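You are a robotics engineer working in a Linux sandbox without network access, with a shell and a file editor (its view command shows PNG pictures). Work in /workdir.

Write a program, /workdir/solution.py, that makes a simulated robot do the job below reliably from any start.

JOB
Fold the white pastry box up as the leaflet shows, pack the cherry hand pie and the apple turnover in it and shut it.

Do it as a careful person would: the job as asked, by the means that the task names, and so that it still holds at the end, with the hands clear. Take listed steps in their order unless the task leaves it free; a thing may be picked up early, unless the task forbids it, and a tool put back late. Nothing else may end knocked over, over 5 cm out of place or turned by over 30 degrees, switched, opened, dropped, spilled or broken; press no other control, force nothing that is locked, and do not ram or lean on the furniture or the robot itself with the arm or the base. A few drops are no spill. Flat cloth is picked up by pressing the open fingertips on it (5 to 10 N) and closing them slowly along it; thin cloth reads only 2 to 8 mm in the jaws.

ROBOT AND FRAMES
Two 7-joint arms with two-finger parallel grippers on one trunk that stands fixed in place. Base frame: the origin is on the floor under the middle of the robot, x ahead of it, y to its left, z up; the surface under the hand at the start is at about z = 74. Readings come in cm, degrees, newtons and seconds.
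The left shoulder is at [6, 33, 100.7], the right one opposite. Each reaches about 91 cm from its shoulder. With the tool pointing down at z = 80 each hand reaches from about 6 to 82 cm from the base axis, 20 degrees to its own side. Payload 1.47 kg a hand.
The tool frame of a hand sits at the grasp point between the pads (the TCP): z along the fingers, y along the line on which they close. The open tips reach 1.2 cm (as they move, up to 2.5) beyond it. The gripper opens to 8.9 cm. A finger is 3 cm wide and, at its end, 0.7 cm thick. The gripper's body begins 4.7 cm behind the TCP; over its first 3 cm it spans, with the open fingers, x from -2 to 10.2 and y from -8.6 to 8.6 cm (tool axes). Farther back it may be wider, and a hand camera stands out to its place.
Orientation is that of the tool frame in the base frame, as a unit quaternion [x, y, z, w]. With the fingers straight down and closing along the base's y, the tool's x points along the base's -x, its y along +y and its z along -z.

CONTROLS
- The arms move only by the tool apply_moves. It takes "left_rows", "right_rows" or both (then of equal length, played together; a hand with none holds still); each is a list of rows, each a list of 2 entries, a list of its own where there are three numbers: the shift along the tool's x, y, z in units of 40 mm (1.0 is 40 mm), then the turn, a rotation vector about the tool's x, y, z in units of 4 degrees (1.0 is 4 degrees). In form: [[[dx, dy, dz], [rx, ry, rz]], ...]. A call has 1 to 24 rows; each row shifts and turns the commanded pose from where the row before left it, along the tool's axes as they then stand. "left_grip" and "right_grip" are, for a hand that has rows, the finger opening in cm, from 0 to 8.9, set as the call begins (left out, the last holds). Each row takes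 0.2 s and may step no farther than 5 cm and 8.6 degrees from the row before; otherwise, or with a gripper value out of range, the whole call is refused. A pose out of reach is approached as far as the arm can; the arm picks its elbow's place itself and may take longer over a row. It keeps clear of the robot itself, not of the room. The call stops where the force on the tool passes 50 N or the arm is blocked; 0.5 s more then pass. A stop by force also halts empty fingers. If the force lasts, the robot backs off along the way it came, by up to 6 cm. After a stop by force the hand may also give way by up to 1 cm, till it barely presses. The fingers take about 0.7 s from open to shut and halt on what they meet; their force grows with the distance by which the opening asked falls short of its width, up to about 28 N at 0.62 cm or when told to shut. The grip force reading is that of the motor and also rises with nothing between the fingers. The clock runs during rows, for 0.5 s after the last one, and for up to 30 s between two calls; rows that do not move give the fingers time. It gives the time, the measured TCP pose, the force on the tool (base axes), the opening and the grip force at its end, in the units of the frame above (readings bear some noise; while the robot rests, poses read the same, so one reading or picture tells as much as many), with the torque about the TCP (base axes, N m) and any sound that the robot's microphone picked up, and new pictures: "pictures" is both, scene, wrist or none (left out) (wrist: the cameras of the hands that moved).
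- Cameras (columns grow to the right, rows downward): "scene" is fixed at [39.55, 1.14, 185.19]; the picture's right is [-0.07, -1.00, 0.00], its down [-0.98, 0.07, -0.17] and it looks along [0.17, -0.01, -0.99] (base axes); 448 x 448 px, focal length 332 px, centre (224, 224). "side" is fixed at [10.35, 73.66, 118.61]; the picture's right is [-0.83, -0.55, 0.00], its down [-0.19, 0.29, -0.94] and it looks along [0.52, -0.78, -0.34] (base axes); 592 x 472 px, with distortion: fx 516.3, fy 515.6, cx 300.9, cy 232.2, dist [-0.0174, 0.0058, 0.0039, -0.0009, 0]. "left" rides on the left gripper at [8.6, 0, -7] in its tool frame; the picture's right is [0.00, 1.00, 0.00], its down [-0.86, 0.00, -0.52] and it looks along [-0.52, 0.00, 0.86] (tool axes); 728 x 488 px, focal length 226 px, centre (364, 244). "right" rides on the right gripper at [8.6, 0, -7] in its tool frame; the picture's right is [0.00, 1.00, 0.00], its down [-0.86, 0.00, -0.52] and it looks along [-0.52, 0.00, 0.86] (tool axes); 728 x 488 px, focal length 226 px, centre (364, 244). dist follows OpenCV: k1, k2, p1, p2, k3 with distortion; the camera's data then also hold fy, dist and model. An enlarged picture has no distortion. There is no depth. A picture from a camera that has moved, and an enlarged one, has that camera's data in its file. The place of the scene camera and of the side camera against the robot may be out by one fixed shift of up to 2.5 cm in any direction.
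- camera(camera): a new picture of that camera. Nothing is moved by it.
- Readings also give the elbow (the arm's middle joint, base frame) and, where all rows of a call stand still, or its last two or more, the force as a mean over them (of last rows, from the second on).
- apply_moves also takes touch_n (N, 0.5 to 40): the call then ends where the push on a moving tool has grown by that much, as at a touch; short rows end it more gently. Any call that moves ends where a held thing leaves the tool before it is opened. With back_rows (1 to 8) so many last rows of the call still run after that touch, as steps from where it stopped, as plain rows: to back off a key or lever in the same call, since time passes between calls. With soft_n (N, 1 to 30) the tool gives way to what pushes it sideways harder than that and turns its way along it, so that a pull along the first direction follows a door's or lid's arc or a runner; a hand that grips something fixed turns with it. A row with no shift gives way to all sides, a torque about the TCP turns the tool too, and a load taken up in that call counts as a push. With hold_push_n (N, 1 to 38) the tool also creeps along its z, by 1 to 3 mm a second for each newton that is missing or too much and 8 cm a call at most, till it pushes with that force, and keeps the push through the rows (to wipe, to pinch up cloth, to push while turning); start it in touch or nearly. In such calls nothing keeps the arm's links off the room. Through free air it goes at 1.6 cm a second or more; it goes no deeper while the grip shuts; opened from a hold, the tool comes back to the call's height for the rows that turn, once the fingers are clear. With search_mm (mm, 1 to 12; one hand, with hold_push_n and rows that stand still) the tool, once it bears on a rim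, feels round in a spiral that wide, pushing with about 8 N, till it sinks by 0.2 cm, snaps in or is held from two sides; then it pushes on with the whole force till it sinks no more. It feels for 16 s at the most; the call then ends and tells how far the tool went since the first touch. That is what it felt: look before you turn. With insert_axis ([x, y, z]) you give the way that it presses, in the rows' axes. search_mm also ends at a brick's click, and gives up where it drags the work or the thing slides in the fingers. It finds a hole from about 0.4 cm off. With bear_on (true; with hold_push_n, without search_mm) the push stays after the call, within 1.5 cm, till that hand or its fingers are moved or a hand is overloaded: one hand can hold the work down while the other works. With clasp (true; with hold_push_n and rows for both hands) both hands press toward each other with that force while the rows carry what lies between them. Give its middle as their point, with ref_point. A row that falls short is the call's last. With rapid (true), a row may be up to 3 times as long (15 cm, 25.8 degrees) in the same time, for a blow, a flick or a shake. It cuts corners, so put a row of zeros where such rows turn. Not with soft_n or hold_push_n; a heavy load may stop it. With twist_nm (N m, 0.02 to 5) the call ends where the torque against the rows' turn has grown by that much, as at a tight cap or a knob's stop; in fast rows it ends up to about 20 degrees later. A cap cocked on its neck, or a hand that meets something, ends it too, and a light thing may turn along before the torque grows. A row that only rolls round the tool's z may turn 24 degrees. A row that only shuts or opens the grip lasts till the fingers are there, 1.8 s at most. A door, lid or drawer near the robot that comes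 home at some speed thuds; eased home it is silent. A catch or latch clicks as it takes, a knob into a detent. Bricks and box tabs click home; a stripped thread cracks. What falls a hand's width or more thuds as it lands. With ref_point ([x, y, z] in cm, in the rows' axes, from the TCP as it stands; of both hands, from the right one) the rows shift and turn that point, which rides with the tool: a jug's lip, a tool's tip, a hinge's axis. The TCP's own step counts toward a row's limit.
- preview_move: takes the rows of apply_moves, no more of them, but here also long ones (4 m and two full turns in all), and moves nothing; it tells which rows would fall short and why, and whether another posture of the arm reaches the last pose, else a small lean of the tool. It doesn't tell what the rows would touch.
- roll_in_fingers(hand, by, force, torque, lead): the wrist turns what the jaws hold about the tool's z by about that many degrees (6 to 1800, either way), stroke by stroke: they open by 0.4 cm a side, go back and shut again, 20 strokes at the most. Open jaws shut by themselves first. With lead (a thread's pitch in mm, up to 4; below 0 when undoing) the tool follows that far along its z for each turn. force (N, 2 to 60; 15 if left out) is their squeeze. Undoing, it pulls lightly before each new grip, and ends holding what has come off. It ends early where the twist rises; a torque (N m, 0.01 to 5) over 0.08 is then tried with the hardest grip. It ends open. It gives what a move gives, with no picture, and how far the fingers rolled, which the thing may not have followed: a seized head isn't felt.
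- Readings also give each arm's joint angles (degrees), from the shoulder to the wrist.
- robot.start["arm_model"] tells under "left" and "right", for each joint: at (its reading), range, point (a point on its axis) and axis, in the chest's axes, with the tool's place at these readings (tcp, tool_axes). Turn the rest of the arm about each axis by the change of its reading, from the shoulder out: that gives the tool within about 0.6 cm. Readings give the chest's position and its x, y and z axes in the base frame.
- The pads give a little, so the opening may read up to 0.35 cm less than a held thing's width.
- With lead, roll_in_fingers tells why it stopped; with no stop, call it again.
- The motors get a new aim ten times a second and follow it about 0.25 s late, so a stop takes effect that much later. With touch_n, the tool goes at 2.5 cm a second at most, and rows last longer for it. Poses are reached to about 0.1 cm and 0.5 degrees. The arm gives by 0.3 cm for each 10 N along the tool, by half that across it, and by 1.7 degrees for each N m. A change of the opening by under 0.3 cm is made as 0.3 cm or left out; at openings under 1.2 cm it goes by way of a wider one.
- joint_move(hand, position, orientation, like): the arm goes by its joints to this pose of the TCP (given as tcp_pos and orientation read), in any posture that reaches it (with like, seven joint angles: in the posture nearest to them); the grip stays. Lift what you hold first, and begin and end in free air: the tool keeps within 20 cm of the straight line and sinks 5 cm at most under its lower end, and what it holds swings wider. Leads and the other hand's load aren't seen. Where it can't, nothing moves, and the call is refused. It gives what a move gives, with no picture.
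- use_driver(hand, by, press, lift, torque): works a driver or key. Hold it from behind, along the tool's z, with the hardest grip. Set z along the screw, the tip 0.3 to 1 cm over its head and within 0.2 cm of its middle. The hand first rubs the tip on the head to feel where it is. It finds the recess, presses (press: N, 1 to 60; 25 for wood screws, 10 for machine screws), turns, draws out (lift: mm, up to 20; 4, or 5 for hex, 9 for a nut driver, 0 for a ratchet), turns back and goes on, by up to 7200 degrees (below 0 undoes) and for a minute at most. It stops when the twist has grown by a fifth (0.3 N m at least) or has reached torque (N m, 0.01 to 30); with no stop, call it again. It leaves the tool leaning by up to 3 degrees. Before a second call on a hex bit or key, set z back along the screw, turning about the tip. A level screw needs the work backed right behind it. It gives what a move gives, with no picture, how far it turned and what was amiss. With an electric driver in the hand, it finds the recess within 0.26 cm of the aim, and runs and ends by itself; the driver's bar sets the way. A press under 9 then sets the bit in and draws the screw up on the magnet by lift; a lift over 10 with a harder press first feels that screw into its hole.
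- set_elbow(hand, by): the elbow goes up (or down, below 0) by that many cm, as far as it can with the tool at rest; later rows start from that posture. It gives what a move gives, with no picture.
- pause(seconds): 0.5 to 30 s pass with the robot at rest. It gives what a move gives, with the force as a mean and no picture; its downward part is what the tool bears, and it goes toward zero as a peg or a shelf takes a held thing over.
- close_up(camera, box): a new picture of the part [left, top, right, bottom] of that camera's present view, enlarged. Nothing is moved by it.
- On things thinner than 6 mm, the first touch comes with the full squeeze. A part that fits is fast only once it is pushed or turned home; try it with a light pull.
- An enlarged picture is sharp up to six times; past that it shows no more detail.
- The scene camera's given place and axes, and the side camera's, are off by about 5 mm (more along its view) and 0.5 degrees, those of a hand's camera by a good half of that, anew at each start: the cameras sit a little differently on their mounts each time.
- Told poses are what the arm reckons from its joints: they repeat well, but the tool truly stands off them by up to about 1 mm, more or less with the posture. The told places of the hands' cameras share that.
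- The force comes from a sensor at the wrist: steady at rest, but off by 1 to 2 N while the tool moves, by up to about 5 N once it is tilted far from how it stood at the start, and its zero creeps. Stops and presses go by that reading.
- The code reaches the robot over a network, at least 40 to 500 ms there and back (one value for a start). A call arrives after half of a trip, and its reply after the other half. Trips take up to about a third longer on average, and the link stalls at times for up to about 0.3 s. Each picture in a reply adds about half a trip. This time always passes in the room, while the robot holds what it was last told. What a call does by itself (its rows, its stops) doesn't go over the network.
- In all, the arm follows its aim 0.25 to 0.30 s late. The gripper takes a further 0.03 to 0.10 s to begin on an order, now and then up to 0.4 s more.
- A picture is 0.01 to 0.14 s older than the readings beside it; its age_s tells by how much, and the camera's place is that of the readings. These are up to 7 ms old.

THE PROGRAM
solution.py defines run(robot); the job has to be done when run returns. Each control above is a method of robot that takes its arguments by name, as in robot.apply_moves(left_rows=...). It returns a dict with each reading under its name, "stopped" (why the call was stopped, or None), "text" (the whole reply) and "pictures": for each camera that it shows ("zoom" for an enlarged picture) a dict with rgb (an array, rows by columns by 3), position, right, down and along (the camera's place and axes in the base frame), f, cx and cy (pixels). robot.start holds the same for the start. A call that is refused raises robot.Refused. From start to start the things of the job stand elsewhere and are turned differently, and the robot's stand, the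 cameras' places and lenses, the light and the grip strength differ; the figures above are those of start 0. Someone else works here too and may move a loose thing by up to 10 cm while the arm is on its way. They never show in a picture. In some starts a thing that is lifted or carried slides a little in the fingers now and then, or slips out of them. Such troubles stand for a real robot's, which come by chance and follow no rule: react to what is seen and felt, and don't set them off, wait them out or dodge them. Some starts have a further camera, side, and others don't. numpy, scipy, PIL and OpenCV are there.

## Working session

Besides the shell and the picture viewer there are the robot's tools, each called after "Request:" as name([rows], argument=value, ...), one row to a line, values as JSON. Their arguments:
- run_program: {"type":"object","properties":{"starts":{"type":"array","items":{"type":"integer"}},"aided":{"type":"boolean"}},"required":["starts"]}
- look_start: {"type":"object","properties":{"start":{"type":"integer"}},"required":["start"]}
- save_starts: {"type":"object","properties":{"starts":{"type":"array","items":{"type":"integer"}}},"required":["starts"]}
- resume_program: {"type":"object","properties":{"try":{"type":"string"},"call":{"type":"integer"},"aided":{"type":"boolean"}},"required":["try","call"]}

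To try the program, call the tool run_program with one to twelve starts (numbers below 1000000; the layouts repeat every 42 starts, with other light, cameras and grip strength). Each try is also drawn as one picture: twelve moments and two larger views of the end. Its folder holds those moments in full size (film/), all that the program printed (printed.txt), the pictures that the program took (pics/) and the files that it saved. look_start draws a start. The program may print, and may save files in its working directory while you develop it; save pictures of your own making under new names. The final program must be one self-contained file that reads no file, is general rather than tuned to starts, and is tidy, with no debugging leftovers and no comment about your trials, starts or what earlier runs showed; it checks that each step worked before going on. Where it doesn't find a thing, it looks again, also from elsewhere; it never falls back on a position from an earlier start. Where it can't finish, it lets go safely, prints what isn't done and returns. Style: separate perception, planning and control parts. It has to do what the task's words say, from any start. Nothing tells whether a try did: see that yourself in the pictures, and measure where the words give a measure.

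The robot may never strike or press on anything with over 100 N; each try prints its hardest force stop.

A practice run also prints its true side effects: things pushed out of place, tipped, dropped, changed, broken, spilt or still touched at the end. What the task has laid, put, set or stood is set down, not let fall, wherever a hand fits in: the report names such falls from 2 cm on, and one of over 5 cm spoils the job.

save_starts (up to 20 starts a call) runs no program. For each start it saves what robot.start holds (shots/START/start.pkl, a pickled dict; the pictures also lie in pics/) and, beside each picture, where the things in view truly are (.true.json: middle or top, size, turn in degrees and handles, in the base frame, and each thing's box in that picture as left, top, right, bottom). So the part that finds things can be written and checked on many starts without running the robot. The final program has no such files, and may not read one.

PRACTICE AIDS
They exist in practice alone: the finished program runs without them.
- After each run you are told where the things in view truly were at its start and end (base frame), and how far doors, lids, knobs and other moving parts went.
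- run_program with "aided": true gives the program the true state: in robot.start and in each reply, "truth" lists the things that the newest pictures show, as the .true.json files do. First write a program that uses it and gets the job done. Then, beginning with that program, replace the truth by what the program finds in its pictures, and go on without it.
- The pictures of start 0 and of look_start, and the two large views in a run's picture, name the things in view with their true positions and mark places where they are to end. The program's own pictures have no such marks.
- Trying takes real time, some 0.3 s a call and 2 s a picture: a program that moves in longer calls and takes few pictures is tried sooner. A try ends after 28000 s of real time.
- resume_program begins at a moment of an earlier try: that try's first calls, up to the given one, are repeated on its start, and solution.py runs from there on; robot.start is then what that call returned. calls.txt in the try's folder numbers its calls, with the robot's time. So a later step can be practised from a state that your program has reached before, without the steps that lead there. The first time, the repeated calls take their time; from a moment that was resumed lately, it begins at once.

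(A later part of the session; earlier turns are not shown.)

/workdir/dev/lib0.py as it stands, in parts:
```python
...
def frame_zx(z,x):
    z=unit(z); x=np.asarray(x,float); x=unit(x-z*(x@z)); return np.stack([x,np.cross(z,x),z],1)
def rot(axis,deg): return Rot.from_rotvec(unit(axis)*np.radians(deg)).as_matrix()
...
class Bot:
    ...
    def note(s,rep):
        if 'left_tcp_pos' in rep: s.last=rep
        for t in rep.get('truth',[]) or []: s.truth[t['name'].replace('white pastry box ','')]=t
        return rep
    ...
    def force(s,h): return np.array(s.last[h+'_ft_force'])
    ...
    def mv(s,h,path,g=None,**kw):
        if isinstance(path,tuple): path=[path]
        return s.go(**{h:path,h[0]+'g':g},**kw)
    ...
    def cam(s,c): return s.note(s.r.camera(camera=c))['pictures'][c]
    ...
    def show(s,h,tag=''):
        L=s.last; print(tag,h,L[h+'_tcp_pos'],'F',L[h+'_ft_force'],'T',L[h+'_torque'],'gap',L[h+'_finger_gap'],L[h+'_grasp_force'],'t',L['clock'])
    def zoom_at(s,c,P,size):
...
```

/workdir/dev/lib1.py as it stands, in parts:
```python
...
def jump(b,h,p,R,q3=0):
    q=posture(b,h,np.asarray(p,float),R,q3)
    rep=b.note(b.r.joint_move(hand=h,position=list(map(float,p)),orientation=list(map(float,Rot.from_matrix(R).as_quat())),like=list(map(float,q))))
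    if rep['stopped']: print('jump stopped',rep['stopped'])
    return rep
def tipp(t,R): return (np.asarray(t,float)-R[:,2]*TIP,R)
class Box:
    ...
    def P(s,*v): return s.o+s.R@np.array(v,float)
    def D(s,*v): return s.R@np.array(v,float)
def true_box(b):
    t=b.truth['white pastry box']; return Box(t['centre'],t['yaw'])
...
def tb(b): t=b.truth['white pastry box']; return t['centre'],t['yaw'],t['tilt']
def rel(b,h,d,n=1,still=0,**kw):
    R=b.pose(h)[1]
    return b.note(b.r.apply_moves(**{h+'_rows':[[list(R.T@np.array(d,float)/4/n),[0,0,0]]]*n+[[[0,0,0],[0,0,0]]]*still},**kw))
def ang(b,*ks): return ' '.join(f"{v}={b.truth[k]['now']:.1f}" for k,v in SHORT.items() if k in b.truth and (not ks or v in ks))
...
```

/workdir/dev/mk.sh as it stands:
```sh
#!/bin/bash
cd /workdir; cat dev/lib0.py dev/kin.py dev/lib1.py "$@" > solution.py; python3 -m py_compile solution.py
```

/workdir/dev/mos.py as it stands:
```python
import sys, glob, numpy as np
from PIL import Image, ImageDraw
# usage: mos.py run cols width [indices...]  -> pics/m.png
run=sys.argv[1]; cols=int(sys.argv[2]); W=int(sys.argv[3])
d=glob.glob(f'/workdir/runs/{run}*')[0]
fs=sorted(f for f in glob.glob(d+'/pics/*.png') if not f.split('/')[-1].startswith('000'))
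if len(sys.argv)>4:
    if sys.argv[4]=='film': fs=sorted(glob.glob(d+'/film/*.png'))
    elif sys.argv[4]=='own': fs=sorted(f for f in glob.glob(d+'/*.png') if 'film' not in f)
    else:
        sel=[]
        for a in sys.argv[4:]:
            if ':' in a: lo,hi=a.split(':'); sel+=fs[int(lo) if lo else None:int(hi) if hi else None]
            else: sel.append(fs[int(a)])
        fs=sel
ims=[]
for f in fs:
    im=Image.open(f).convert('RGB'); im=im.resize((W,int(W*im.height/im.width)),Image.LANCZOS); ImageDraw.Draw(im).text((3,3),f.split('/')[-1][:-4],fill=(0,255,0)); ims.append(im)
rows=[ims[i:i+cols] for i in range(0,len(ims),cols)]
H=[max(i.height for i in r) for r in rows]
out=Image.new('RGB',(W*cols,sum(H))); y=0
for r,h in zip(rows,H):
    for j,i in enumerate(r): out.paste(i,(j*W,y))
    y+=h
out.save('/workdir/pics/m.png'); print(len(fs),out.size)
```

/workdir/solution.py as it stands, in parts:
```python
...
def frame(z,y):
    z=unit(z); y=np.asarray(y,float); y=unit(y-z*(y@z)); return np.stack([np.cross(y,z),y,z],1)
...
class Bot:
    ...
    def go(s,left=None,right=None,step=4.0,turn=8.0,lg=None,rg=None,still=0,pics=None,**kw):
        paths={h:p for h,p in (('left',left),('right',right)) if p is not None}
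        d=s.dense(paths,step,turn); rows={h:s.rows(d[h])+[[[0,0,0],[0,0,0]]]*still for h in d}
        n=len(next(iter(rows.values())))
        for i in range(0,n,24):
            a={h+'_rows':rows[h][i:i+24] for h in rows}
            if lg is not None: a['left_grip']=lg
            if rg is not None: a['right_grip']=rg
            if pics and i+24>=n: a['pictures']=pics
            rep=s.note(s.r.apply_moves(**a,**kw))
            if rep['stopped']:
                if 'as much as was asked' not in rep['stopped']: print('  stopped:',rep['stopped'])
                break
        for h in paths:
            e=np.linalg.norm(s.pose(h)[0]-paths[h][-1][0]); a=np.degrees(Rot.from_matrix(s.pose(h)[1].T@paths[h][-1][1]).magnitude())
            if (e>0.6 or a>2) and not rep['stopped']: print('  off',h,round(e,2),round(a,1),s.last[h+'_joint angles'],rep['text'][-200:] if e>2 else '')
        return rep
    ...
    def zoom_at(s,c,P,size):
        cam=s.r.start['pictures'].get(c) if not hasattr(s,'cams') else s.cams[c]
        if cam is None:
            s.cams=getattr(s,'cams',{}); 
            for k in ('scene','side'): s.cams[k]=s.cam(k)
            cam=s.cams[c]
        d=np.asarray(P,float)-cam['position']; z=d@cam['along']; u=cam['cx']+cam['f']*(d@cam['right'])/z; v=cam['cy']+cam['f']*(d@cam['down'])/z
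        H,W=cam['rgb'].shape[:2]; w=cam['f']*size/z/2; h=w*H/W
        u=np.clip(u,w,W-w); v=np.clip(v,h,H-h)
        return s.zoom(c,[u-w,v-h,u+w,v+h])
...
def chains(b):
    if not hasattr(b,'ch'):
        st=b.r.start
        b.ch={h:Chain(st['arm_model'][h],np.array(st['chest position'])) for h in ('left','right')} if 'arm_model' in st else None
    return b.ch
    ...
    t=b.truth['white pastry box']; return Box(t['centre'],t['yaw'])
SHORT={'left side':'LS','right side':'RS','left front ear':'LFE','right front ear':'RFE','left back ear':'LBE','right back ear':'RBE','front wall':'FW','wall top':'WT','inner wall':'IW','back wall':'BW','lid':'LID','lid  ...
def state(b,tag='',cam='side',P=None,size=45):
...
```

Request:
run_program(starts=[4], aided=true)

```text
start 4: the program ran to its end; ended at 83 s after 44 calls; force stops 0; side effects: pie box is still touched; picture: runs/008_start4/film.png
truly, at the start (base frame, cm): white pastry box middle [57.3, 5.6, 74.1], turned 1.0 degrees; cherry hand pie middle [65.4, 49.8, 75.0], turned 150.0 degrees; white pastry box inside top [57.3, 5.7, 74.2], turned 1.0 degrees; apple turnover middle [78.4, -24.9, 75.0], turned -129.0 degrees
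truly, at the end (base frame, cm): white pastry box middle [58.5, 5.5, 74.1], turned 3.0 degrees; cherry hand pie middle [65.4, 49.8, 75.0], turned 150.0 degrees; white pastry box inside top [58.5, 5.7, 74.2], turned 3.0 degrees; apple turnover middle [78.4, -24.9, 75.0], turned -129.0 degrees; white pastry box back wall middle [58.0, 17.2, 74.1], turned to 0.0 degrees (shut 90.0, open 0.0); white pastry box left side middle [46.7, 5.0, 74.1], turned to 0.0 degrees (shut 90.0, open 0.0); white pastry box right side middle [70.3, 6.1, 74.1], turned to 0.0 degrees (shut 90.0, open 0.0); white pastry box right back ear middle [69.7, 17.7, 74.1], turned to 0.0 degrees (shut 90.0, open 0.0); white pastry box left front ear middle [47.2, -6.6, 74.1], turned to 0.0 degrees (shut 90.0, open 0.0); white pastry box left back ear middle [46.2, 16.6, 74.1], turned to 0.0 degrees (shut 90.0, open 0.0); white pastry box lid middle [57.5, 28.5, 74.1], turned to -0.0 degrees (shut 90.0, open 0.0); white pastry box front wall middle [59.0, -6.1, 74.1], turned to 0.0 degrees (shut 90.0, open 0.0); white pastry box right lid wing middle [68.3, 29.4, 74.1], turned to 0.0 degrees (shut 90.0, open 0.0); white pastry box right front ear middle [70.8, -5.6, 74.1], turned to 0.0 degrees (shut 90.0, open 0.0); white pastry box wall top middle [59.1, -9.0, 74.1], turned to -0.0 degrees (shut 90.0, open 0.0); white pastry box left lid wing middle [46.6, 28.4, 74.1], turned to 0.0 degrees (shut 90.0, open 0.0)
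truly, parts that move: white pastry box back wall turns from 90 (shut) to 0 (open) degrees: -0 at the start, -0 to -0 on the way, 0 at the end; white pastry box right back ear turns from 90 (shut) to 0 (open) degrees: 0 at the start, 0 to 0 on the way, 0 at the end; white pastry box right side turns from 90 (shut) to 0 (open) degrees: 0 at the start, 0 to 0 on the way, 0 at the end; white pastry box left back ear turns from 90 (shut) to 0 (open) degrees: 0 at the start, 0 to 0 on the way, 0 at the end; white pastry box left side turns from 90 (shut) to 0 (open) degrees: 0 at the start, 0 to 0 on the way, 0 at the end; white pastry box lid turns from 90 (shut) to 0 (open) degrees: 0 at the start, 0 to 0 on the way, -0 at the end; white pastry box front wall turns from 90 (shut) to 0 (open) degrees: -0 at the start, -0 to -0 on the way, 0 at the end; white pastry box right lid wing turns from 90 (shut) to 0 (open) degrees: 0 at the start, 0 to 0 on the way, 0 at the end
pressed left [60.52, 11.43, 76.54] F [-8.1, 3.8, 24.3] T [0.06, 0.17, -0.02] gap 0.0 22.2 t 14.8
table [41.79, 2.2, 76.46] F [-0.1, -0.1, 0.1] ([57.7, 5.4, 74.1], 1.0, 0) LS=0.0
in [41.93, 2.24, 76.45] F [-1.1, 0.8, 2.6] ([57.7, 5.4, 74.1], 1.0, 0) LS=0.0
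in [42.14, 2.18, 76.44] F [-1.4, 0.4, 3.1] ([57.7, 5.4, 74.1], 1.0, 0) LS=0.0
in [42.32, 2.15, 76.42] F [-2.4, -0.2, 3.7] ([57.7, 5.4, 74.1], 1.0, 0) LS=0.0
in [42.59, 2.2, 76.42] F [-2.3, -0.8, 3.6] ([57.7, 5.4, 74.1], 1.0, 0) LS=0.0
in [42.78, 2.2, 76.49] F [-2.7, 0.0, 4.1] ([57.7, 5.4, 74.1], 1.0, 0) LS=-0.0
in [42.97, 2.25, 76.58] F [-2.8, -0.1, 4.6] ([57.8, 5.4, 74.1], 1.0, 0) LS=-0.0
in [43.21, 2.24, 76.6] F [-2.8, -0.2, 4.8] ([57.8, 5.4, 74.1], 2.0, 0) LS=-0.0
up [43.21, 2.24, 76.61] F [-1.7, 0.1, 2.9] ([57.8, 5.4, 74.1], 2.0, 0) LS=-0.0
up [43.21, 2.22, 76.74] F [0.1, -0.2, -0.3] ([57.8, 5.4, 74.1], 2.0, 0) LS=-0.0
up [43.33, 2.28, 76.92] F [0.0, -0.3, -0.1] ([57.8, 5.4, 74.1], 2.0, 0) LS=-0.0
up [43.43, 2.21, 77.26] F [0.3, -0.3, -0.3] ([57.8, 5.4, 74.1], 2.0, 0) LS=-0.0
up [43.51, 2.26, 77.58] F [0.2, -0.3, -0.3] ([57.8, 5.4, 74.1], 2.0, 0) LS=-0.0
up [43.67, 2.26, 78.02] F [-0.2, -0.1, -0.4] ([57.8, 5.4, 74.1], 2.0, 0) LS=-0.0
table [41.29, 1.79, 76.45] F [0.1, -0.4, 0.0] ([57.8, 5.4, 74.1], 2.0, 0) LS=-0.0
in [41.42, 1.74, 76.43] F [0.0, -0.3, -0.1] ([57.8, 5.4, 74.1], 2.0, 0) LS=-0.0
in [41.65, 1.81, 76.45] F [-0.6, -0.7, 1.7] ([57.8, 5.4, 74.1], 2.0, 0) LS=-0.0
in [41.81, 1.76, 76.44] F [-0.1, -0.4, 0.0] ([57.8, 5.4, 74.1], 2.0, 0) LS=-0.0
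in [42.02, 1.79, 76.43] F [-0.3, -0.5, 0.0] ([57.9, 5.5, 74.1], 2.0, 0) LS=-0.0
in [42.23, 1.79, 76.47] F [-0.2, -0.3, -0.1] ([58.1, 5.5, 74.1], 2.0, 0) LS=-0.0
in [42.37, 1.78, 76.45] F [-0.1, -0.2, -0.2] ([58.3, 5.5, 74.1], 2.0, 0) LS=-0.0
in [42.61, 1.8, 76.46] F [0.0, -0.2, -0.1] ([58.5, 5.5, 74.1], 3.0, 0) LS=-0.0
up [42.59, 1.8, 76.55] F [0.1, -0.1, -0.2] ([58.5, 5.5, 74.1], 3.0, 0) LS=-0.0
up [42.67, 1.83, 76.77] F [-0.1, -0.4, -0.2] ([58.5, 5.5, 74.1], 3.0, 0) LS=-0.0
up [42.67, 1.83, 76.97] F [0.0, -0.3, -0.1] ([58.5, 5.5, 74.1], 3.0, 0) LS=-0.0
up [42.8, 1.78, 77.28] F [0.0, -0.1, -0.3] ([58.5, 5.5, 74.1], 3.0, 0) LS=-0.0
up [42.91, 1.78, 77.63] F [-0.1, -0.3, -0.1] ([58.5, 5.5, 74.1], 3.0, 0) LS=-0.0
up [43.15, 1.81, 78.03] F [-0.1, -0.2, -0.3] ([58.5, 5.5, 74.1], 3.0, 0) LS=-0.0
```

```bash
cd /workdir; cat >> dev/lib1.py <<'EOF'
def log(b,h,tag,*ks):
    L=b.last; o='left' if h=='right' else 'right'; print(tag,L[h+'_tcp_pos'],'F',L[h+'_ft_force'],'oF',L[o+'_ft_force'],tb(b),ang(b,*ks))
def bear(b,h,t,R,N,g=0):
    b.mv(h,tipp(np.asarray(t)+[0,0,0.4],R),g=g)
    b.note(b.r.apply_moves(**{h+'_rows':[[[0,0,0],[0,0,0]]]*6},hold_push_n=N,bear_on=True)); b.show(h,'bear')
EOF
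cat > dev/e5.py <<'EOF'
def run(robot):
    b=Bot(robot); B=true_box(b)
    RL=frame_zx([0,0,-1],B.D(0,1,0)); RR=frame_zx([0,0,-1],B.D(1,0,0))
    jump(b,'left',B.P(3,6,15),RL); jump(b,'right',B.P(-17,-5,15),RR)
    bear(b,'left',B.P(3,5,0.16),RL,30); b.cam('side')
    for name,R,w in (('narrow',RR,1.5),('corner',rot([0,0,1],30)@RR,1.6)):
        B=true_box(b)
        b.mv('right',tipp(B.P(-15.0-w,-3,3),R),g=0)
        b.mv('right',tipp(B.P(-15.0-w,-3,0.6),R),g=0)
        b.mv('right',tipp(B.P(-15.0-w,-3,-1),R),step=0.1,touch_n=1.5); 
        rel(b,'right',[0,0,0.02],1,2); log(b,'right','table','LS')
        for i in range(7):
            rel(b,'right',B.D(0.2,0,0),2,2); log(b,'right','in','LS')
            if b.force('right')[0]<-7: break
        for i in range(6):
            rel(b,'right',B.D(0.03*i,0,0.15+0.05*i),2,2); log(b,'right','up','LS')
        b.zoom_at('side',B.P(-12,-5,1),12)
        rel(b,'right',B.D(-2,0,3),2)
EOF
dev/mk.sh dev/e5.py
```

```text
(no output)
```

Request:
run_program(starts=[4], aided=true)

```text
start 4: the program ran to its end; ended at 78 s after 42 calls; force stops 0; side effects: pie box is still touched; picture: runs/009_start4/film.png
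truly, at the start (base frame, cm): white pastry box middle [57.3, 5.6, 74.1], turned 1.0 degrees; cherry hand pie middle [65.4, 49.8, 75.0], turned 150.0 degrees; white pastry box inside top [57.3, 5.7, 74.2], turned 1.0 degrees; apple turnover middle [78.4, -24.9, 75.0], turned -129.0 degrees
truly, at the end (base frame, cm): white pastry box middle [58.1, 5.3, 74.1], turned 2.0 degrees; cherry hand pie middle [65.4, 49.8, 75.0], turned 150.0 degrees; white pastry box inside top [58.1, 5.4, 74.2], turned 2.0 degrees; apple turnover middle [78.4, -24.9, 75.0], turned -129.0 degrees; white pastry box back wall middle [57.8, 17.0, 74.1], turned to 0.0 degrees (shut 90.0, open 0.0); white pastry box left side middle [46.3, 5.0, 74.1], turned to 0.0 degrees (shut 90.0, open 0.0); white pastry box right side middle [69.9, 5.6, 74.1], turned to 0.0 degrees (shut 90.0, open 0.0); white pastry box right back ear middle [69.6, 17.2, 74.1], turned to 0.0 degrees (shut 90.0, open 0.0); white pastry box left front ear middle [46.7, -6.7, 74.1], turned to 0.0 degrees (shut 90.0, open 0.0); white pastry box left back ear middle [46.0, 16.6, 74.1], turned to 0.0 degrees (shut 90.0, open 0.0); white pastry box front wall middle [58.4, -6.4, 74.1], turned to 0.0 degrees (shut 90.0, open 0.0); white pastry box lid middle [57.5, 28.3, 74.1], turned to -0.0 degrees (shut 90.0, open 0.0); white pastry box right front ear middle [70.2, -6.0, 74.1], turned to 0.0 degrees (shut 90.0, open 0.0); white pastry box wall top middle [58.5, -9.3, 74.1], turned to -0.0 degrees (shut 90.0, open 0.0); white pastry box right lid wing middle [68.4, 28.9, 74.1], turned to 0.0 degrees (shut 90.0, open 0.0); white pastry box inner wall middle [58.6, -12.2, 74.1], turned to -0.0 degrees (shut 90.0, open 0.0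)
truly, parts that move: white pastry box back wall turns from 90 (shut) to 0 (open) degrees: -0 at the start, -0 to -0 on the way, 0 at the end; white pastry box right back ear turns from 90 (shut) to 0 (open) degrees: 0 at the start, 0 to 0 on the way, 0 at the end; white pastry box right side turns from 90 (shut) to 0 (open) degrees: 0 at the start, 0 to 0 on the way, 0 at the end; white pastry box left back ear turns from 90 (shut) to 0 (open) degrees: 0 at the start, 0 to 0 on the way, 0 at the end; white pastry box left side turns from 90 (shut) to 0 (open) degrees: 0 at the start, 0 to 7.3 on the way, 0 at the end; white pastry box lid turns from 90 (shut) to 0 (open) degrees: 0 at the start, 0 to 0 on the way, -0 at the end; white pastry box front wall turns from 90 (shut) to 0 (open) degrees: -0 at the start, -0 to -0 on the way, 0 at the end; white pastry box right lid wing turns from 90 (shut) to 0 (open) degrees: 0 at the start, 0 to 0 on the way, 0 at the end
.52, 2.24, 76.47] F [0.0, -0.2, -0.2] oF [-7.0, 3.0, 28.5] ([57.8, 5.4, 74.1], 1.0, 0) LS=0.0
in [41.72, 2.21, 76.48] F [-0.2, -0.2, 0.1] oF [-6.5, 2.9, 28.3] ([57.8, 5.4, 74.1], 1.0, 0) LS=0.0
in [41.88, 2.24, 76.44] F [-2.4, 0.3, -0.1] oF [-6.1, 2.6, 27.9] ([57.8, 5.4, 74.1], 1.0, 0) LS=0.0
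in [41.93, 2.25, 76.43] F [-5.3, -1.4, 1.4] oF [-5.4, 2.7, 29.0] ([57.8, 5.4, 74.1], 1.0, 0) LS=-0.0
in [42.0, 2.22, 76.46] F [-7.1, -1.7, 2.3] oF [-4.5, 2.4, 28.4] ([57.9, 5.4, 74.1], 1.0, 0) LS=-0.0
up [42.05, 2.19, 76.47] F [-6.4, -1.2, 0.3] oF [-3.8, 2.1, 28.0] ([57.9, 5.3, 74.1], 2.0, 0) LS=0.0
up [42.09, 2.17, 76.67] F [-4.7, -1.1, -0.8] oF [-3.8, 2.0, 29.2] ([58.0, 5.3, 74.1], 2.0, 0) LS=2.4
up [42.16, 2.16, 76.83] F [-5.5, -1.7, -0.8] oF [-3.8, 1.8, 29.0] ([58.0, 5.3, 74.1], 2.0, 0) LS=4.1
up [42.21, 2.14, 77.13] F [-5.7, -1.6, -1.0] oF [-3.2, 1.7, 28.9] ([58.0, 5.3, 74.1], 2.0, 0) LS=7.3
up [42.63, 2.25, 77.69] F [-0.1, -0.4, 0.0] oF [-2.9, 1.6, 28.9] ([58.1, 5.3, 74.1], 2.0, 0) LS=0.0
up [42.79, 2.31, 78.1] F [0.1, -0.4, -0.3] oF [-2.9, 1.7, 28.7] ([58.1, 5.3, 74.1], 2.0, 0) LS=0.0
table [41.57, 1.75, 76.46] F [0.1, -0.2, -0.2] oF [-2.6, 1.4, 28.6] ([58.1, 5.3, 74.1], 2.0, 0) LS=0.0
in [41.74, 1.76, 76.48] F [-0.1, 0.0, -0.1] oF [-2.6, 1.3, 28.6] ([58.1, 5.3, 74.1], 2.0, 0) LS=0.0
in [41.99, 1.78, 76.45] F [-0.2, -0.2, -0.1] oF [-2.6, 1.3, 28.6] ([58.1, 5.3, 74.1], 2.0, 0) LS=0.0
in [42.17, 1.81, 76.59] F [-1.0, -0.2, 2.1] oF [-2.4, 1.3, 28.5] ([58.1, 5.3, 74.1], 2.0, 0) LS=-0.0
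in [42.33, 1.81, 76.61] F [-2.5, -0.7, 4.1] oF [-2.3, 1.4, 28.3] ([58.1, 5.3, 74.1], 2.0, 0) LS=-0.0
in [42.52, 1.82, 76.6] F [-2.7, -0.7, 4.5] oF [-2.1, 1.2, 28.2] ([58.1, 5.3, 74.1], 2.0, 0) LS=-0.0
in [42.71, 1.86, 76.61] F [-2.9, -0.3, 4.9] oF [-2.1, 1.2, 28.3] ([58.1, 5.3, 74.1], 2.0, 0) LS=-0.0
in [42.9, 1.88, 76.61] F [-3.1, -0.9, 5.1] oF [-2.2, 1.2, 28.3] ([58.1, 5.3, 74.1], 2.0, 0) LS=-0.0
up [42.9, 1.88, 76.61] F [-1.7, 0.0, 3.0] oF [-2.7, 1.4, 29.7] ([58.1, 5.3, 74.1], 2.0, 0) LS=-0.0
up [43.05, 1.79, 76.8] F [-0.1, -0.2, -0.2] oF [-2.8, 1.4, 29.8] ([58.1, 5.3, 74.1], 2.0, 0) LS=0.0
up [43.12, 1.74, 77.04] F [0.0, -0.1, -0.2] oF [-2.6, 1.4, 29.8] ([58.1, 5.3, 74.1], 2.0, 0) LS=0.0
up [43.22, 1.86, 77.3] F [0.0, -0.4, -0.3] oF [-2.7, 1.4, 29.8] ([58.1, 5.3, 74.1], 2.0, 0) LS=0.0
up [43.31, 1.84, 77.7] F [0.1, -0.3, -0.2] oF [-2.6, 1.2, 29.8] ([58.1, 5.3, 74.1], 2.0, 0) LS=0.0
up [43.47, 1.83, 78.05] F [0.0, -0.3, 0.1] oF [-2.5, 1.3, 29.8] ([58.1, 5.3, 74.1], 2.0, 0) LS=0.0
```

```bash
cd /workdir; mkdir -p src; cat > src/a_head.py <<'EOF'
"""Fold the pastry box as the leaflet shows, pack both pastries and shut it.

The file has five parts: geometry, control of the arms, perception, planning
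of the finger paths, and the job itself.  Lengths are in cm, angles in degrees.
"""
import cv2
import numpy as np
from scipy import ndimage, optimize
from scipy.spatial.transform import Rotation


class Trouble(Exception):
    """A step cannot be done or did not work."""


# ======================================================================
# Geometry
# ======================================================================

UP = np.array([0.0, 0.0, 1.0])

# The shut fingers form a blade; its end lies this far beyond the TCP.
TIP = 2.45
BLADE_HALF_WIDTH = 1.5
FINGER_THICKNESS = 0.65

# The blank, in its own frame: u across it, v from the front wall to the lid.
CARD = 0.16
HALF_U, HALF_V = 9.1, 8.97
SIDE_HEIGHT, WALL_HEIGHT = 5.45, 5.4
EAR_V, EAR_LENGTH = 8.71, 5.85
RIM, INNER_HEIGHT = 0.48, 5.3
LID_LENGTH, LID_HALF_U = 17.2, 8.75
WING_HEIGHT, FLAP_HEIGHT = 4.7, 4.6
LID_V = HALF_V + WALL_HEIGHT


def unit(vector):
    vector = np.asarray(vector, float)
    return vector / np.linalg.norm(vector)


def sind(angle):
    return np.sin(np.radians(angle))


def cosd(angle):
    return np.cos(np.radians(angle))


def wrap(angle):
    return (angle + 180.0) % 360.0 - 180.0


def turn(axis, angle):
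    return Rotation.from_rotvec(unit(axis) * np.radians(angle)).as_matrix()


def rotvec(first, second):
    """The turn from one orientation to another, in the axes of the first."""
    return np.degrees(Rotation.from_matrix(first.T @ second).as_rotvec())


def aim(fingers, camera):
    """Tool axes with the fingers along one direction and the camera on the side of another."""
    z = unit(fingers)
    x = unit(np.asarray(camera, float) - z * np.dot(camera, z))
    return np.stack([x, np.cross(z, x), z], axis=1)


def pose_at(point, axes, spot=(0.0, 0.0, TIP)):
    """The tool pose that puts a spot of the tool (tool axes) on a point."""
    return np.asarray(point, float) - axes @ np.asarray(spot, float), axes


def shifted(pose, shift):
    return pose[0] + np.asarray(shift, float), pose[1]


class BoxFrame:
    """Where the box lies: u points away from the robot, v to the lid, w up from the table."""

    def __init__(self, centre, heading, table_z):
        self.origin = np.array([centre[0], centre[1], table_z], float)
        self.heading = wrap(heading)
        self.sense = 1 if self.heading > 0 else -1
        self.v = np.array([cosd(heading), sind(heading), 0.0])
        self.u = self.sense * np.cross(self.v, UP)
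        self.axes = np.stack([self.u, self.v, UP], axis=1)

    def at(self, u, v, w=0.0):
        return self.origin + self.axes @ np.array([u, v, w], float)

    def along(self, u, v, w=0.0):
        return self.axes @ np.array([u, v, w], float)

    def local(self, points):
        return (np.asarray(points, float) - self.origin) @ self.axes


EOF
cat > src/b_control.py <<'EOF'
# ======================================================================
# Control
# ======================================================================

STILL = [[0.0, 0.0, 0.0], [0.0, 0.0, 0.0]]
MAX_ROWS = 24
FAST, SLOW = 4.0, 0.7


class Kinematics:
    """The joints of one arm, from the model that the robot gives."""

    def __init__(self, model, chest):
        self.zero = np.array(model["at"], float)
        self.low, self.high = np.array(model["range"], float).T
        self.points = np.array(model["point"], float) + chest
        self.axes = np.array([unit(axis) for axis in model["axis"]])
        self.tcp = np.array(model["tcp"], float) + chest
        self.tool = Rotation.from_matrix(np.array(model["tool_axes"], float).T).as_matrix()
        self.shoulder = self.points[0]

    def forward(self, angles):
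        """The tool pose, and the place and axis of each joint."""
        turns = Rotation.from_rotvec(self.axes * np.radians(angles - self.zero)[:, None]).as_matrix()
        axes, shift, points, directions = np.eye(3), np.zeros(3), [], []
        for point, axis, joint in zip(self.points, self.axes, turns):
            points.append(axes @ point + shift)
            directions.append(axes @ axis)
            shift = shift + axes @ (point - joint @ point)
            axes = axes @ joint
        return axes @ self.tcp + shift, axes @ self.tool, np.array(points), np.array(directions)

    def solve(self, pose):
        """Joint angles for a pose with the elbow straight up, or None if there are none."""
        position, axes = pose
        wrist = position - 24.7 * axes[:, 2] - self.shoulder
        bearing = np.degrees(np.arctan2(wrist[1], wrist[0]))
        camera = np.degrees(np.arctan2(axes[1, 0], axes[0, 0]))
        sense = np.sign(self.axes[0][2])
        angles = np.array([sense * bearing, 20.0, 0.0, 90.0, 0.0, 70.0, 0.0])
        trials = [np.r_[angles[:6], np.clip(s * wrap(camera - bearing), -170, 170)] for s in (1, -1)]
        angles = min(trials, key=lambda trial: np.linalg.norm(rotvec(self.forward(trial)[1], axes)))
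        free = [0, 1, 3, 4, 5, 6]
        for _ in range(40):
            tcp, tool, points, directions = self.forward(angles)
            error = np.r_[(position - tcp) / 30.0, Rotation.from_matrix(axes @ tool.T).as_rotvec()]
            if np.linalg.norm(error) < 2e-3:
                return angles
            jacobian = np.vstack([np.cross(directions, tcp - points).T / 30.0, directions.T])[:, free]
            step = np.linalg.solve(jacobian.T @ jacobian + 1e-3 * np.eye(6), jacobian.T @ error)
            angles[free] += np.degrees(step * min(1.0, 0.5 / np.abs(step).max()))
            angles = np.clip(angles, self.low + 3, self.high - 3)
        return None


class Arm:
    """One arm: its readings, and moves given as tool poses in the base frame."""

    def __init__(self, body, name, kinematics):
        self.body, self.name, self.kinematics = body, name, kinematics

    def reading(self, key):
        return self.body.readings[f"{self.name}_{key}"]

    @property
    def pose(self):
        return (np.array(self.reading("tcp_pos"), float),
                Rotation.from_quat(self.reading("orientation")).as_matrix())

    @property
    def tip(self):
        position, axes = self.pose
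        return position + TIP * axes[:, 2]

    @property
    def force(self):
        return np.array(self.reading("ft_force"), float)

    @property
    def gap(self):
        return self.reading("finger_gap")

    def move(self, path, step=FAST, grip=None, **options):
        """Follow a pose or a list of poses.  Returns whether a touch ended the move."""
        path = [path] if isinstance(path, tuple) else path
        return self.body.move({self: path}, step, {self: grip}, **options)

    def shift(self, shift, step=FAST, **options):
        return self.move(shifted(self.pose, shift), step, **options)

    def set_grip(self, gap, rows=1):
        self.body.call("apply_moves", **{f"{self.name}_rows": [STILL] * rows, f"{self.name}_grip": gap})

    def twist(self, position, axes):
        """How far the camera is turned from the way in which the arm reaches out."""
        upright = Rotation.align_vectors([-UP], [axes[:, 2]])[0].as_matrix()
        camera = upright @ axes[:, 0]
        reach = position - 20.0 * axes[:, 2] - self.kinematics.shoulder
        return wrap(np.degrees(np.arctan2(camera[1], camera[0]) - np.arctan2(reach[1], reach[0])))

    def route(self, goal, height):
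        """A way to a pose by way of a safe height, on which the wrist turns clear of its stop."""
        start = self.pose
        ends = [shifted(pose, max(0.0, height - pose[0][2]) * UP) for pose in (start, goal)]
        twists = [self.twist(*pose) for pose in ends]
        count = 1 + int(max(np.linalg.norm(ends[1][0] - ends[0][0]) / 12.0, abs(twists[1] - twists[0]) / 24.0))
        path = [ends[0]]
        for share in np.arange(1, count) / count:
            position = (1 - share) * ends[0][0] + share * ends[1][0]
            fingers = unit((1 - share) * start[1][:, 2] + share * goal[1][:, 2])
            axes = aim(fingers, [1.0, 0.0, 0.0])
            miss = (1 - share) * twists[0] + share * twists[1] - self.twist(position, axes)
            path.append((position, axes @ turn(UP, -miss)))
        return path + [ends[1], goal]

    def travel(self, goal, height, grip=None, **options):
        self.move(self.route(goal, height), grip=grip, **options)

    def bear(self, force):
        """Press on what lies just under the fingers, and stay pressing."""
        self.body.call("apply_moves", **{f"{self.name}_rows": [STILL] * 4}, hold_push_n=force, bear_on=True)


class Body:
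    """The robot: its two arms, its cameras and its newest readings."""

    def __init__(self, robot):
        self.robot = robot
        self.readings = dict(robot.start)
        self.heard = ""
        chest = np.array(robot.start["chest position"], float)
        self.left, self.right = (Arm(self, name, Kinematics(robot.start["arm_model"][name], chest))
                                 for name in ("left", "right"))

    def call(self, control, **arguments):
        reply = getattr(self.robot, control)(**arguments)
        self.readings.update(reply)
        return reply

    def picture(self, camera):
        return self.call("camera", camera=camera)["pictures"][camera]

    def close_up(self, camera, box):
        return self.call("close_up", camera=camera, box=[int(round(edge)) for edge in box])["pictures"]["zoom"]

    @staticmethod
    def rows_along(paths, step):
        """Rows for each arm that lead through its poses, all arms in step."""
        count = max(len(path) for path in paths.values())
        rows = {arm: [] for arm in paths}
        now = {arm: arm.pose for arm in paths}
        for index in range(count):
            goals = {arm: path[min(index, len(path) - 1)] for arm, path in paths.items()}
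            legs = {arm: (goals[arm][0] - now[arm][0], rotvec(now[arm][1], goals[arm][1])) for arm in paths}
            parts = int(np.ceil(max(max(np.linalg.norm(shift) / step, np.linalg.norm(spin) / 8.0)
                                    for shift, spin in legs.values()) - 0.01))
            for arm, (shift, spin) in legs.items():
                for part in range(parts):
                    axes = now[arm][1] @ Rotation.from_rotvec(np.radians(spin) * part / parts).as_matrix()
                    rows[arm].append([(axes.T @ shift / parts / 4.0).tolist(), (spin / parts / 4.0).tolist()])
            if parts:
                now = goals
        return rows

    def move(self, paths, step=FAST, grips=None, settle=0, **options):
        """Move one arm or both.  Returns whether a touch ended the move."""
        rows = {arm: steps + [STILL] * settle or [STILL] for arm, steps in self.rows_along(paths, step).items()}
        for first in range(0, len(next(iter(rows.values()))), MAX_ROWS):
            arguments = {f"{arm.name}_rows": steps[first:first + MAX_ROWS] for arm, steps in rows.items()}
            arguments.update({f"{arm.name}_grip": gap for arm, gap in (grips or {}).items() if gap is not None})
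            stopped = self.call("apply_moves", **arguments, **options)["stopped"]
            if stopped and "as much as was asked" in stopped:
                return True
            if stopped:
                raise Trouble(f"a move was stopped ({stopped})")
        return False


EOF
cat > dev/dbg.py <<'EOF'
# ---------------- development aids ----------------
np.set_printoptions(precision=2, suppress=True, linewidth=200)
SHORT={'left side':'LS','right side':'RS','left front ear':'LFE','right front ear':'RFE','left back ear':'LBE','right back ear':'RBE','front wall':'FW','wall top':'WT','inner wall':'IW','back wall':'BW','lid':'LID','lid flap':'FL','left lid wing':'LW','right lid wing':'RW'}
TRUTH={}; FRESH=set(); NCALL=[0]; CAMS={}
def _note(rep):
    FRESH.clear()
    for t in rep.get('truth',[]) or []:
        k=t['name'].replace('white pastry box ',''); TRUTH[k]=t; FRESH.add(k)
_call=Body.call
def _dcall(self,control,**a):
    NCALL[0]+=1
    rep=_call(self,control,**a); _note(rep)
    tx=rep.get('text','')
    for line in tx.split('\n'):
        if any(w in line for w in ('sound','click','thud','heard','short','clear of')): print('   !!',NCALL[0],line[:170])
    return rep
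Body.call=_dcall
def true_box():
    t=TRUTH['white pastry box']
    return BoxFrame(t['centre'],t['yaw']+90,74.0)
def angs(*ks): return ' '.join(f"{v}={TRUTH[k]['now']:.0f}" for k,v in SHORT.items() if k in FRESH and 'now' in TRUTH[k] and ((not ks and abs(TRUTH[k]['now'])>1.5) or v in ks))
def log(tag,arm=None,*ks,q=False):
    t=TRUTH.get('white pastry box'); s=f"[{NCALL[0]}] {tag} | box {t['centre']} {t['yaw']:.0f} {t['tilt']} {angs(*ks)}" if t else f"[{NCALL[0]}] {tag}"
    if arm: s+=f" | tip {arm.tip} F {arm.force}"+(f" q {np.round(arm.reading('joint angles')).astype(int)}" if q else '')
    print(s)
def snap(body,P,size=45,c='side'):
    if c not in CAMS: CAMS[c]=body.robot.start.get('pictures',{}).get(c) or body.picture(c)
    cam=CAMS[c]; d=np.asarray(P,float)-cam['position']; z=d@cam['along']; u=cam['cx']+cam['f']*(d@cam['right'])/z; v=cam['cy']+cam['f']*(d@cam['down'])/z
    H,W=cam['rgb'].shape[:2]; w=min(cam['f']*size/z/2,W/2); h=w*H/W
    u=np.clip(u,w,W-w); v=np.clip(v,h,H-h)
    return body.close_up(c,[u-w,v-h,u+w,v+h])
def begin(robot):
    import pickle
    if 'arm_model' not in robot.start:
        robot.start['arm_model']=ARM_MODEL
    _note(robot.start); return Body(robot)
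EOF
python3 - <<'EOF'
import pickle
st=pickle.load(open('/workdir/shots/4/start.pkl','rb'))
open('/workdir/dev/dbg.py','a').write('ARM_MODEL='+repr(st['arm_model'])+'\n')
EOF
cat > dev/mk.sh <<'EOF'
#!/bin/bash
cd /workdir; cat src/*.py dev/dbg.py "$@" > solution.py; python3 -m py_compile solution.py
EOF
cat > dev/offline.py <<'EOF'
import glob, pickle
exec(''.join(open(f).read() for f in sorted(glob.glob('/workdir/src/*.py'))))
np.set_printoptions(precision=1, suppress=True, linewidth=200)
st=pickle.load(open('/workdir/shots/4/start.pkl','rb'))
KIN={h:Kinematics(st['arm_model'][h],np.array(st['chest position'])) for h in ('left','right')}
EOF
cat > /tmp/t.py <<'EOF'
exec(open('/workdir/dev/offline.py').read())
for xe in (27,35,42):
  for yc in (-10,):
    B=BoxFrame((xe+8,yc),90,74)
    print('edge',xe)
    for name,h,P,z,c in [
      ('near F tilt35 cam+u','right',B.at(-14,-4,-1),B.along(sind(35),0,-cosd(35)),B.u),
      ('near L tilt35 cam+u','left',B.at(-14,4,-1),B.along(sind(35),0,-cosd(35)),B.u),
      ('far F tilt25 cam+u','right',B.at(13,-5,1),B.along(-sind(25),0,-cosd(25)),B.u),
      ('far F tilt25 cam-u','right',B.at(13,-5,1),B.along(-sind(25),0,-cosd(25)),-B.u),
      ('far F tilt25 cam-v','right',B.at(13,-5,1),B.along(-sind(25),0,-cosd(25)),-B.v),
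      ('far F tilt35 cam-v','right',B.at(13,-5,1),B.along(-sind(35),0,-cosd(35)),-B.v),
      ('far F tilt25+30 cam-v','right',B.at(13,-5,1),B.along(-sind(25),0.5,-cosd(25)),-B.v),
      ('hold L cam+u','left',B.at(3,6,0),-UP,B.u),
      ('hold L cam+v','left',B.at(3,6,0),-UP,B.v),
      ('hold L lean cam+u','left',B.at(3,6,0),B.along(0,-0.35,-1),B.u),
      ('front F tilt30 cam+v','right',B.at(0,-20,1),B.along(0,.5,-.87),B.v),
      ('farwing L tilt25 cam+u','left',B.at(12,25,1),B.along(-sind(25),0,-cosd(25)),B.u),
      ('hold lid F','right',B.at(0,18,0),B.along(0,0.35,-1),B.u),
      ]:
        print('  ',name,KIN[h].solve(pose_at(P,aim(z,c))))
EOF
python3 /tmp/t.py
```

```text
edge 27
   near F tilt35 cam+u [ 72.1  -9.    0.  174.8 -86.8  33.2 154.7]
   near L tilt35 cam+u [ 82.9  17.6   0.  139.1 -65.6  38.7 141.2]
   far F tilt25 cam+u [ 19.1  33.1   0.  103.7   8.6  67.2  14. ]
   far F tilt25 cam-u [  19.1   33.1    0.   103.7    8.6   67.2 -166. ]
   far F tilt25 cam-v [ 19.1  33.1   0.  103.7   8.6  67.2 104. ]
   far F tilt35 cam-v [ 17.6  42.1   0.   90.5  10.1  81.3 103. ]
   far F tilt25+30 cam-v [  8.6  30.4   0.  112.6  34.2  62.4  81.5]
   hold L cam+u [ 49.1  22.8   0.  124.3  -0.   32.9  49.1]
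   hold L cam+v [ 49.1  22.8   0.  124.3  -0.   32.9 139.1]
   hold L lean cam+u [ 48.5  19.2   0.  134.3  47.7  17.2   3.7]
   front F tilt30 cam+v [ -11.9   -1.3    0.   158.3   48.4   40.7 -144.2]
   farwing L tilt25 cam+u [ 19.4  31.6   0.  106.3   8.8  66.1  14.1]
   hold lid F [ 54.9  20.6   0.  132.8  46.4  15.2  11. ]
edge 35
   near F tilt35 cam+u [  50.3   -2.4    0.   167.3 -107.6   27.6  154.3]
   near L tilt35 cam+u [ 70.5  19.7   0.  136.2 -73.6  34.3 137. ]
   far F tilt25 cam+u [16.5 46.9  0.  79.6  7.1 77.6 13.5]
   far F tilt25 cam-u [  16.5   46.9    0.    79.6    7.1   77.6 -166.5]
   far F tilt25 cam-v [ 16.5  46.9   0.   79.6   7.1  77.6 103.5]
   far F tilt35 cam-v [ 15.3  59.4   0.   59.3   8.7  95.3 103.4]
   far F tilt25+30 cam-v [ 6.8 42.9  0.  91.  31.2 70.7 85.8]
   hold L cam+u [ 42.8  30.9   0.  110.7  -0.   38.4  42.8]
   hold L cam+v [ 42.8  30.9   0.  110.7  -0.   38.4 132.8]
   hold L lean cam+u [ 40.2  26.8   0.  121.6  38.9  23.7   5.4]
   front F tilt30 cam+v [  -9.8   10.1    0.   143.4   46.8   42.4 -139.4]
   farwing L tilt25 cam+u [16.8 45.   0.  83.1  7.2 76.1 13.5]
   hold lid F [ 46.   27.3   0.  121.3  38.5  21.6  11.2]
edge 42
   near F tilt35 cam+u [  37.8    4.7    0.   157.9 -118.1   23.5  152.6]
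   near L tilt35 cam+u [ 60.8  23.    0.  131.1 -78.2  30.8 132. ]
   far F tilt25 cam+u [14.7 67.1  0.  43.1  6.2 94.  13.8]
   far F tilt25 cam-u [  14.7   67.1    0.    43.2    6.2   94.  -166.2]
   far F tilt25 cam-v [ 14.7  67.1   0.   43.1   6.2  94.  103.8]
   far F tilt35 cam-v None
   far F tilt25+30 cam-v [ 5.5 57.5  0.  65.  29.1 81.1 90.8]
   hold L cam+u [38.2 39.3  0.  96.  -0.  44.7 38.2]
   hold L cam+v [ 38.2  39.3   0.   96.   -0.   44.7 128.2]
   hold L lean cam+u [ 34.5  34.6   0.  108.   32.7  30.2   7.1]
   front F tilt30 cam+v [  -8.7   19.5    0.   129.5   44.    45.2 -134.3]
   farwing L tilt25 cam+u [14.9 62.7  0.  51.2  6.3 90.4 13.6]
   hold lid F [ 39.9  34.5   0.  108.7  32.7  28.   12. ]
```

```bash
cd /workdir; cat > src/d_plan.py <<'EOF'
# ======================================================================
# Planning
# ======================================================================


def fold_pose(hinge, inward, length, angle, tilt, camera, depth=1.8):
    """The tool pose that holds a flap at an angle with the blade's narrow side.

    The flap turns about a level crease through `hinge`, towards `inward`.  Its
    edge rests on the blade `depth` above the end till the flap lies along the
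    blade; from there on the blade's corner bears on its face.  `camera` is +1
    if the camera leads and -1 if it trails.
    """
    flap = -inward * cosd(angle) + UP * sind(angle)
    outside = -inward * sind(angle) - UP * cosd(angle)
    fingers = inward * sind(tilt) - UP * cosd(tilt)
    corner = hinge + length * flap + CARD / 2 * outside
    corner = corner + depth * (fingers if angle < 90 - tilt else -flap)
    return pose_at(corner, aim(fingers, camera * inward), (camera * BLADE_HALF_WIDTH, 0.0, TIP))


def sweep(first, last, step=7.0):
    return np.linspace(first, last, int(np.ceil(abs(last - first) / step)) + 1)


EOF
cat > dev/e6.py <<'EOF'
def hold(arm,P,axes,N=15,h=88):
    arm.travel(pose_at(P+0.5*UP,axes),h,grip=0); arm.bear(N)
def run(robot):
    b=begin(robot); B=true_box(); F,L=b.right,b.left
    R=aim(-UP,[1,0,0])
    F.travel(pose_at([33,-30,73],R),90,grip=0); log('F',F,q=True)
    F.shift([4,0,0],step=0.2,touch_n=2); edge=F.tip[0]+1.5; print('edge',edge); F.shift([-1,0,0])
    T=BoxFrame((edge+11,-8),90,74)
    pts={F:(0,-17),L:(0,27)}
    for a,p in pts.items(): a.travel(pose_at(B.at(*p,0.6),R),88,grip=0); log('over',a,q=True)
    b.move({F:[F.pose],L:[L.pose]},settle=3,hold_push_n=15); log('press',F); log('press',L)
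    b.move({a:[shifted(a.pose,T.at(*p)-B.at(*p))] for a,p in pts.items()},step=1.0,hold_push_n=15); log('drag',F); log('drag',L)
    b.move({a:[shifted(a.pose,5*UP)] for a in pts}); b.picture('side'); log('dragged')
    B=true_box(); V=B.at(0,0,6)
    hold(F,B.at(13,-4),aim(-UP,B.v*-1+B.u*0.0),15); log('hold',F,q=True)
    B=true_box()
    def lift(a): return fold_pose(B.at(HALF_U,4,CARD/2),B.u,2*HALF_U+SIDE_HEIGHT,a,20,1)
    L.travel(shifted(lift(0),-1.5*B.u),88); log('L at',L,q=True)
    L.move(shifted(lift(0),0.15*B.u),SLOW); log('touch',L)
    for a0,a1 in ((0,8),(8,25),(25,45),(45,55)):
        L.move([shifted(lift(a),0.15*B.u) for a in sweep(a0,a1,2)],1.0,settle=2); snap(b,V,55); log(f'T{a1}',L,q=True)
    L.move([lift(a) for a in sweep(55,0,3)],1.5); L.shift(-2*B.u); log('down',L); F.shift(5*UP); snap(b,V,55); log('released',F)
EOF
dev/mk.sh dev/e6.py
```

```text
(no output)
```

Request:
run_program(starts=[4], aided=true)

```text
start 4: the program ran to its end; ended at 70 s after 27 calls; force stops 0; side effects: none; picture: runs/010_start4/film.png
truly, at the start (base frame, cm): white pastry box middle [57.3, 5.6, 74.1], turned 1.0 degrees; cherry hand pie middle [65.4, 49.8, 75.0], turned 150.0 degrees; white pastry box inside top [57.3, 5.7, 74.2], turned 1.0 degrees; apple turnover middle [78.4, -24.9, 75.0], turned -129.0 degrees
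truly, at the end (base frame, cm): white pastry box middle [49.6, -6.5, 74.1], turned 0.0 degrees; cherry hand pie middle [65.4, 49.8, 75.0], turned 150.0 degrees; white pastry box inside top [49.6, -6.4, 74.2], turned 0.0 degrees; apple turnover middle [78.4, -24.9, 75.0], turned -129.0 degrees; white pastry box right side middle [61.2, -6.5, 75.0], turned to 18.7 degrees (shut 90.0, open 0.0); white pastry box left side middle [37.8, -6.5, 74.1], turned to 1.0 degrees (shut 90.0, open 0.0); white pastry box right front ear middle [61.2, -18.2, 75.0], turned to 0.4 degrees (shut 90.0, open 0.0); white pastry box left back ear middle [37.8, 5.1, 74.2], turned to 0.6 degrees (shut 90.0, open 0.0); white pastry box front wall middle [49.5, -18.2, 74.1], turned to 0.1 degrees (shut 90.0, open 0.0); white pastry box right back ear middle [61.2, 5.1, 75.0], turned to 0.0 degrees (shut 90.0, open 0.0); white pastry box left front ear middle [37.8, -18.1, 74.1], turned to -0.0 degrees (shut 90.0, open 0.0); white pastry box wall top middle [49.5, -21.1, 74.1], turned to -0.1 degrees (shut 90.0, open 0.0); white pastry box inner wall middle [49.5, -24.0, 74.1], turned to 0.0 degrees (shut 90.0, open 0.0); white pastry box back wall middle [49.6, 5.2, 74.2], turned to 1.7 degrees (shut 90.0, open 0.0); white pastry box left lid wing middle [38.7, 16.9, 74.2], turned to 0.1 degrees (shut 90.0, open 0.0); white pastry box lid middle [49.6, 16.5, 74.2], turned to -2.2 degrees (shut 90.0, open 0.0)
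truly, parts that move: white pastry box left front ear turns from 90 (shut) to 0 (open) degrees: -0 at the start, -0 to -0 on the way, -0 at the end; white pastry box inner wall turns from 90 (shut) to 0 (open) degrees: -0 at the start, -0 to 0.1 on the way, 0 at the end; white pastry box wall top turns from 90 (shut) to 0 (open) degrees: -0 at the start, -0.1 to -0 on the way, -0.1 at the end; white pastry box front wall turns from 90 (shut) to 0 (open) degrees: -0 at the start, -0 to 0.5 on the way, 0.1 at the end; white pastry box left side turns from 90 (shut) to 0 (open) degrees: 0 at the start, 0 to 9.4 on the way, 1 at the end; white pastry box right front ear turns from 90 (shut) to 0 (open) degrees: -0 at the start, -0 to 0.4 on the way, 0.4 at the end; white pastry box right side turns from 90 (shut) to 0 (open) degrees: 0 at the start, 0 to 49.3 on the way, 18.7 at the end; white pastry box back wall turns from 90 (shut) to 0 (open) degrees: -0 at the start, -0 to 19.6 on the way, 1.7 at the end
[2] F | box [57.3, 5.6, 74.1] 1 0  | tip [ 33.   -29.92  73.11] F [ 0.  -0.4  0.1] q [ 26  -7 -22 169  -9  19  12]
edge 36.485100009799986
[5] over | box [57.3, 5.6, 74.1] 1 0  | tip [ 57.61 -11.52  74.54] F [ 0.  -0.1  0. ] q [ 32  33 -10 107   9  41  17]
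[7] over | box [57.3, 5.6, 74.1] 1 0  | tip [56.87 32.63 74.65] F [-0.2  0.3  0.4] q [  1  25   0 120   0  36   0]
[8] press | box [57.4, 5.6, 74.1] 1 0  | tip [ 57.74 -11.45  74.16] F [-6.5 -2.5 16.4]
[8] press | box [57.4, 5.6, 74.1] 1 0  | tip [56.91 32.65 74.09] F [-6.9  1.2 17.3]
[9] drag | box [49.5, -6.4, 74.1] 0 0  | tip [ 48.21 -24.58  74.14] F [ 3.2  4.3 15.2]
[9] drag | box [49.5, -6.4, 74.1] 0 0  | tip [48.17 19.29 74.1 ] F [ 3.   6.2 14.2]
[11] dragged | box [49.2, -6.7, 74.1] 0 0 
[13] hold | box [49.4, -6.6, 74.1] 0 0  | tip [ 62.49 -10.67  74.14] F [-6.2 -2.3 15.6] q [ 34  42 -14  93  14  46 103]
[14] L at | box [49.5, -6.6, 74.1] 0 0  | tip [32.57 -2.67 71.85] F [-0.3 -0.6  0.1] q [ 32  20  24 138 -67  26 116]
[15] touch | box [49.5, -6.6, 74.1] 0 0  | tip [34.13 -2.55 71.87] F [-1.1 -0.2  0.1]
[17] T8 | box [49.6, -6.6, 75.3] 0 7 LS=2 RS=7 BW=2 | tip [34.42 -2.62 75.02] F [-2.3  1.  -0.4] q [ 28  16  26 138 -57  28 104]
[19] T25 | box [50.4, -6.6, 77.8] 0 24 LS=5 RS=24 BW=7 LID=3 | tip [36.37 -2.59 81.87] F [-3.2  0.6 -0.2] q [ 23   6  31 138 -38  31  86]
[21] T45 | box [52.1, -6.6, 80.3] 0 43 LS=8 RS=43 BW=15 LID=6 | tip [41.1  -2.59 88.57] F [-2.4  0.4  0. ] q [ 21   2  30 130 -26  38  70]
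[23] T55 | box [53.2, -6.6, 81.6] 1 52 LS=9 RS=49 BW=20 LID=6 | tip [44.21 -2.54 91.15] F [-1.8  0.1 -0.6] q [ 20   3  29 124 -24  42  65]
[25] down | box [49.8, -6.5, 75.9] 0 12 RS=12 BW=4 | tip [32.02 -2.49 71.84] F [-0.2 -0.2 -0.1]
[27] released | box [49.6, -6.5, 74.1] 0 0 RS=19 BW=2 LID=-2 | tip [ 62.26 -10.7   78.01] F [-0.1 -0.2 -0.4]
```

```bash
cd /workdir; ls src dev runs; python3 dev/mos.py 010 3 500 1:
```

```text
dev:
dbg.py
e1.py
e2.py
e3.py
e4.py
e5.py
e6.py
kin.py
lib0.py
lib1.py
mk.sh
mos.py
offline.py
top.py
util.py

runs:
002_start0
003_start0
004_start4
005_start4
006_start4
007_start4
008_start4
009_start4
010_start4

src:
a_head.py
b_control.py
d_plan.py
5 (1500, 804)
```

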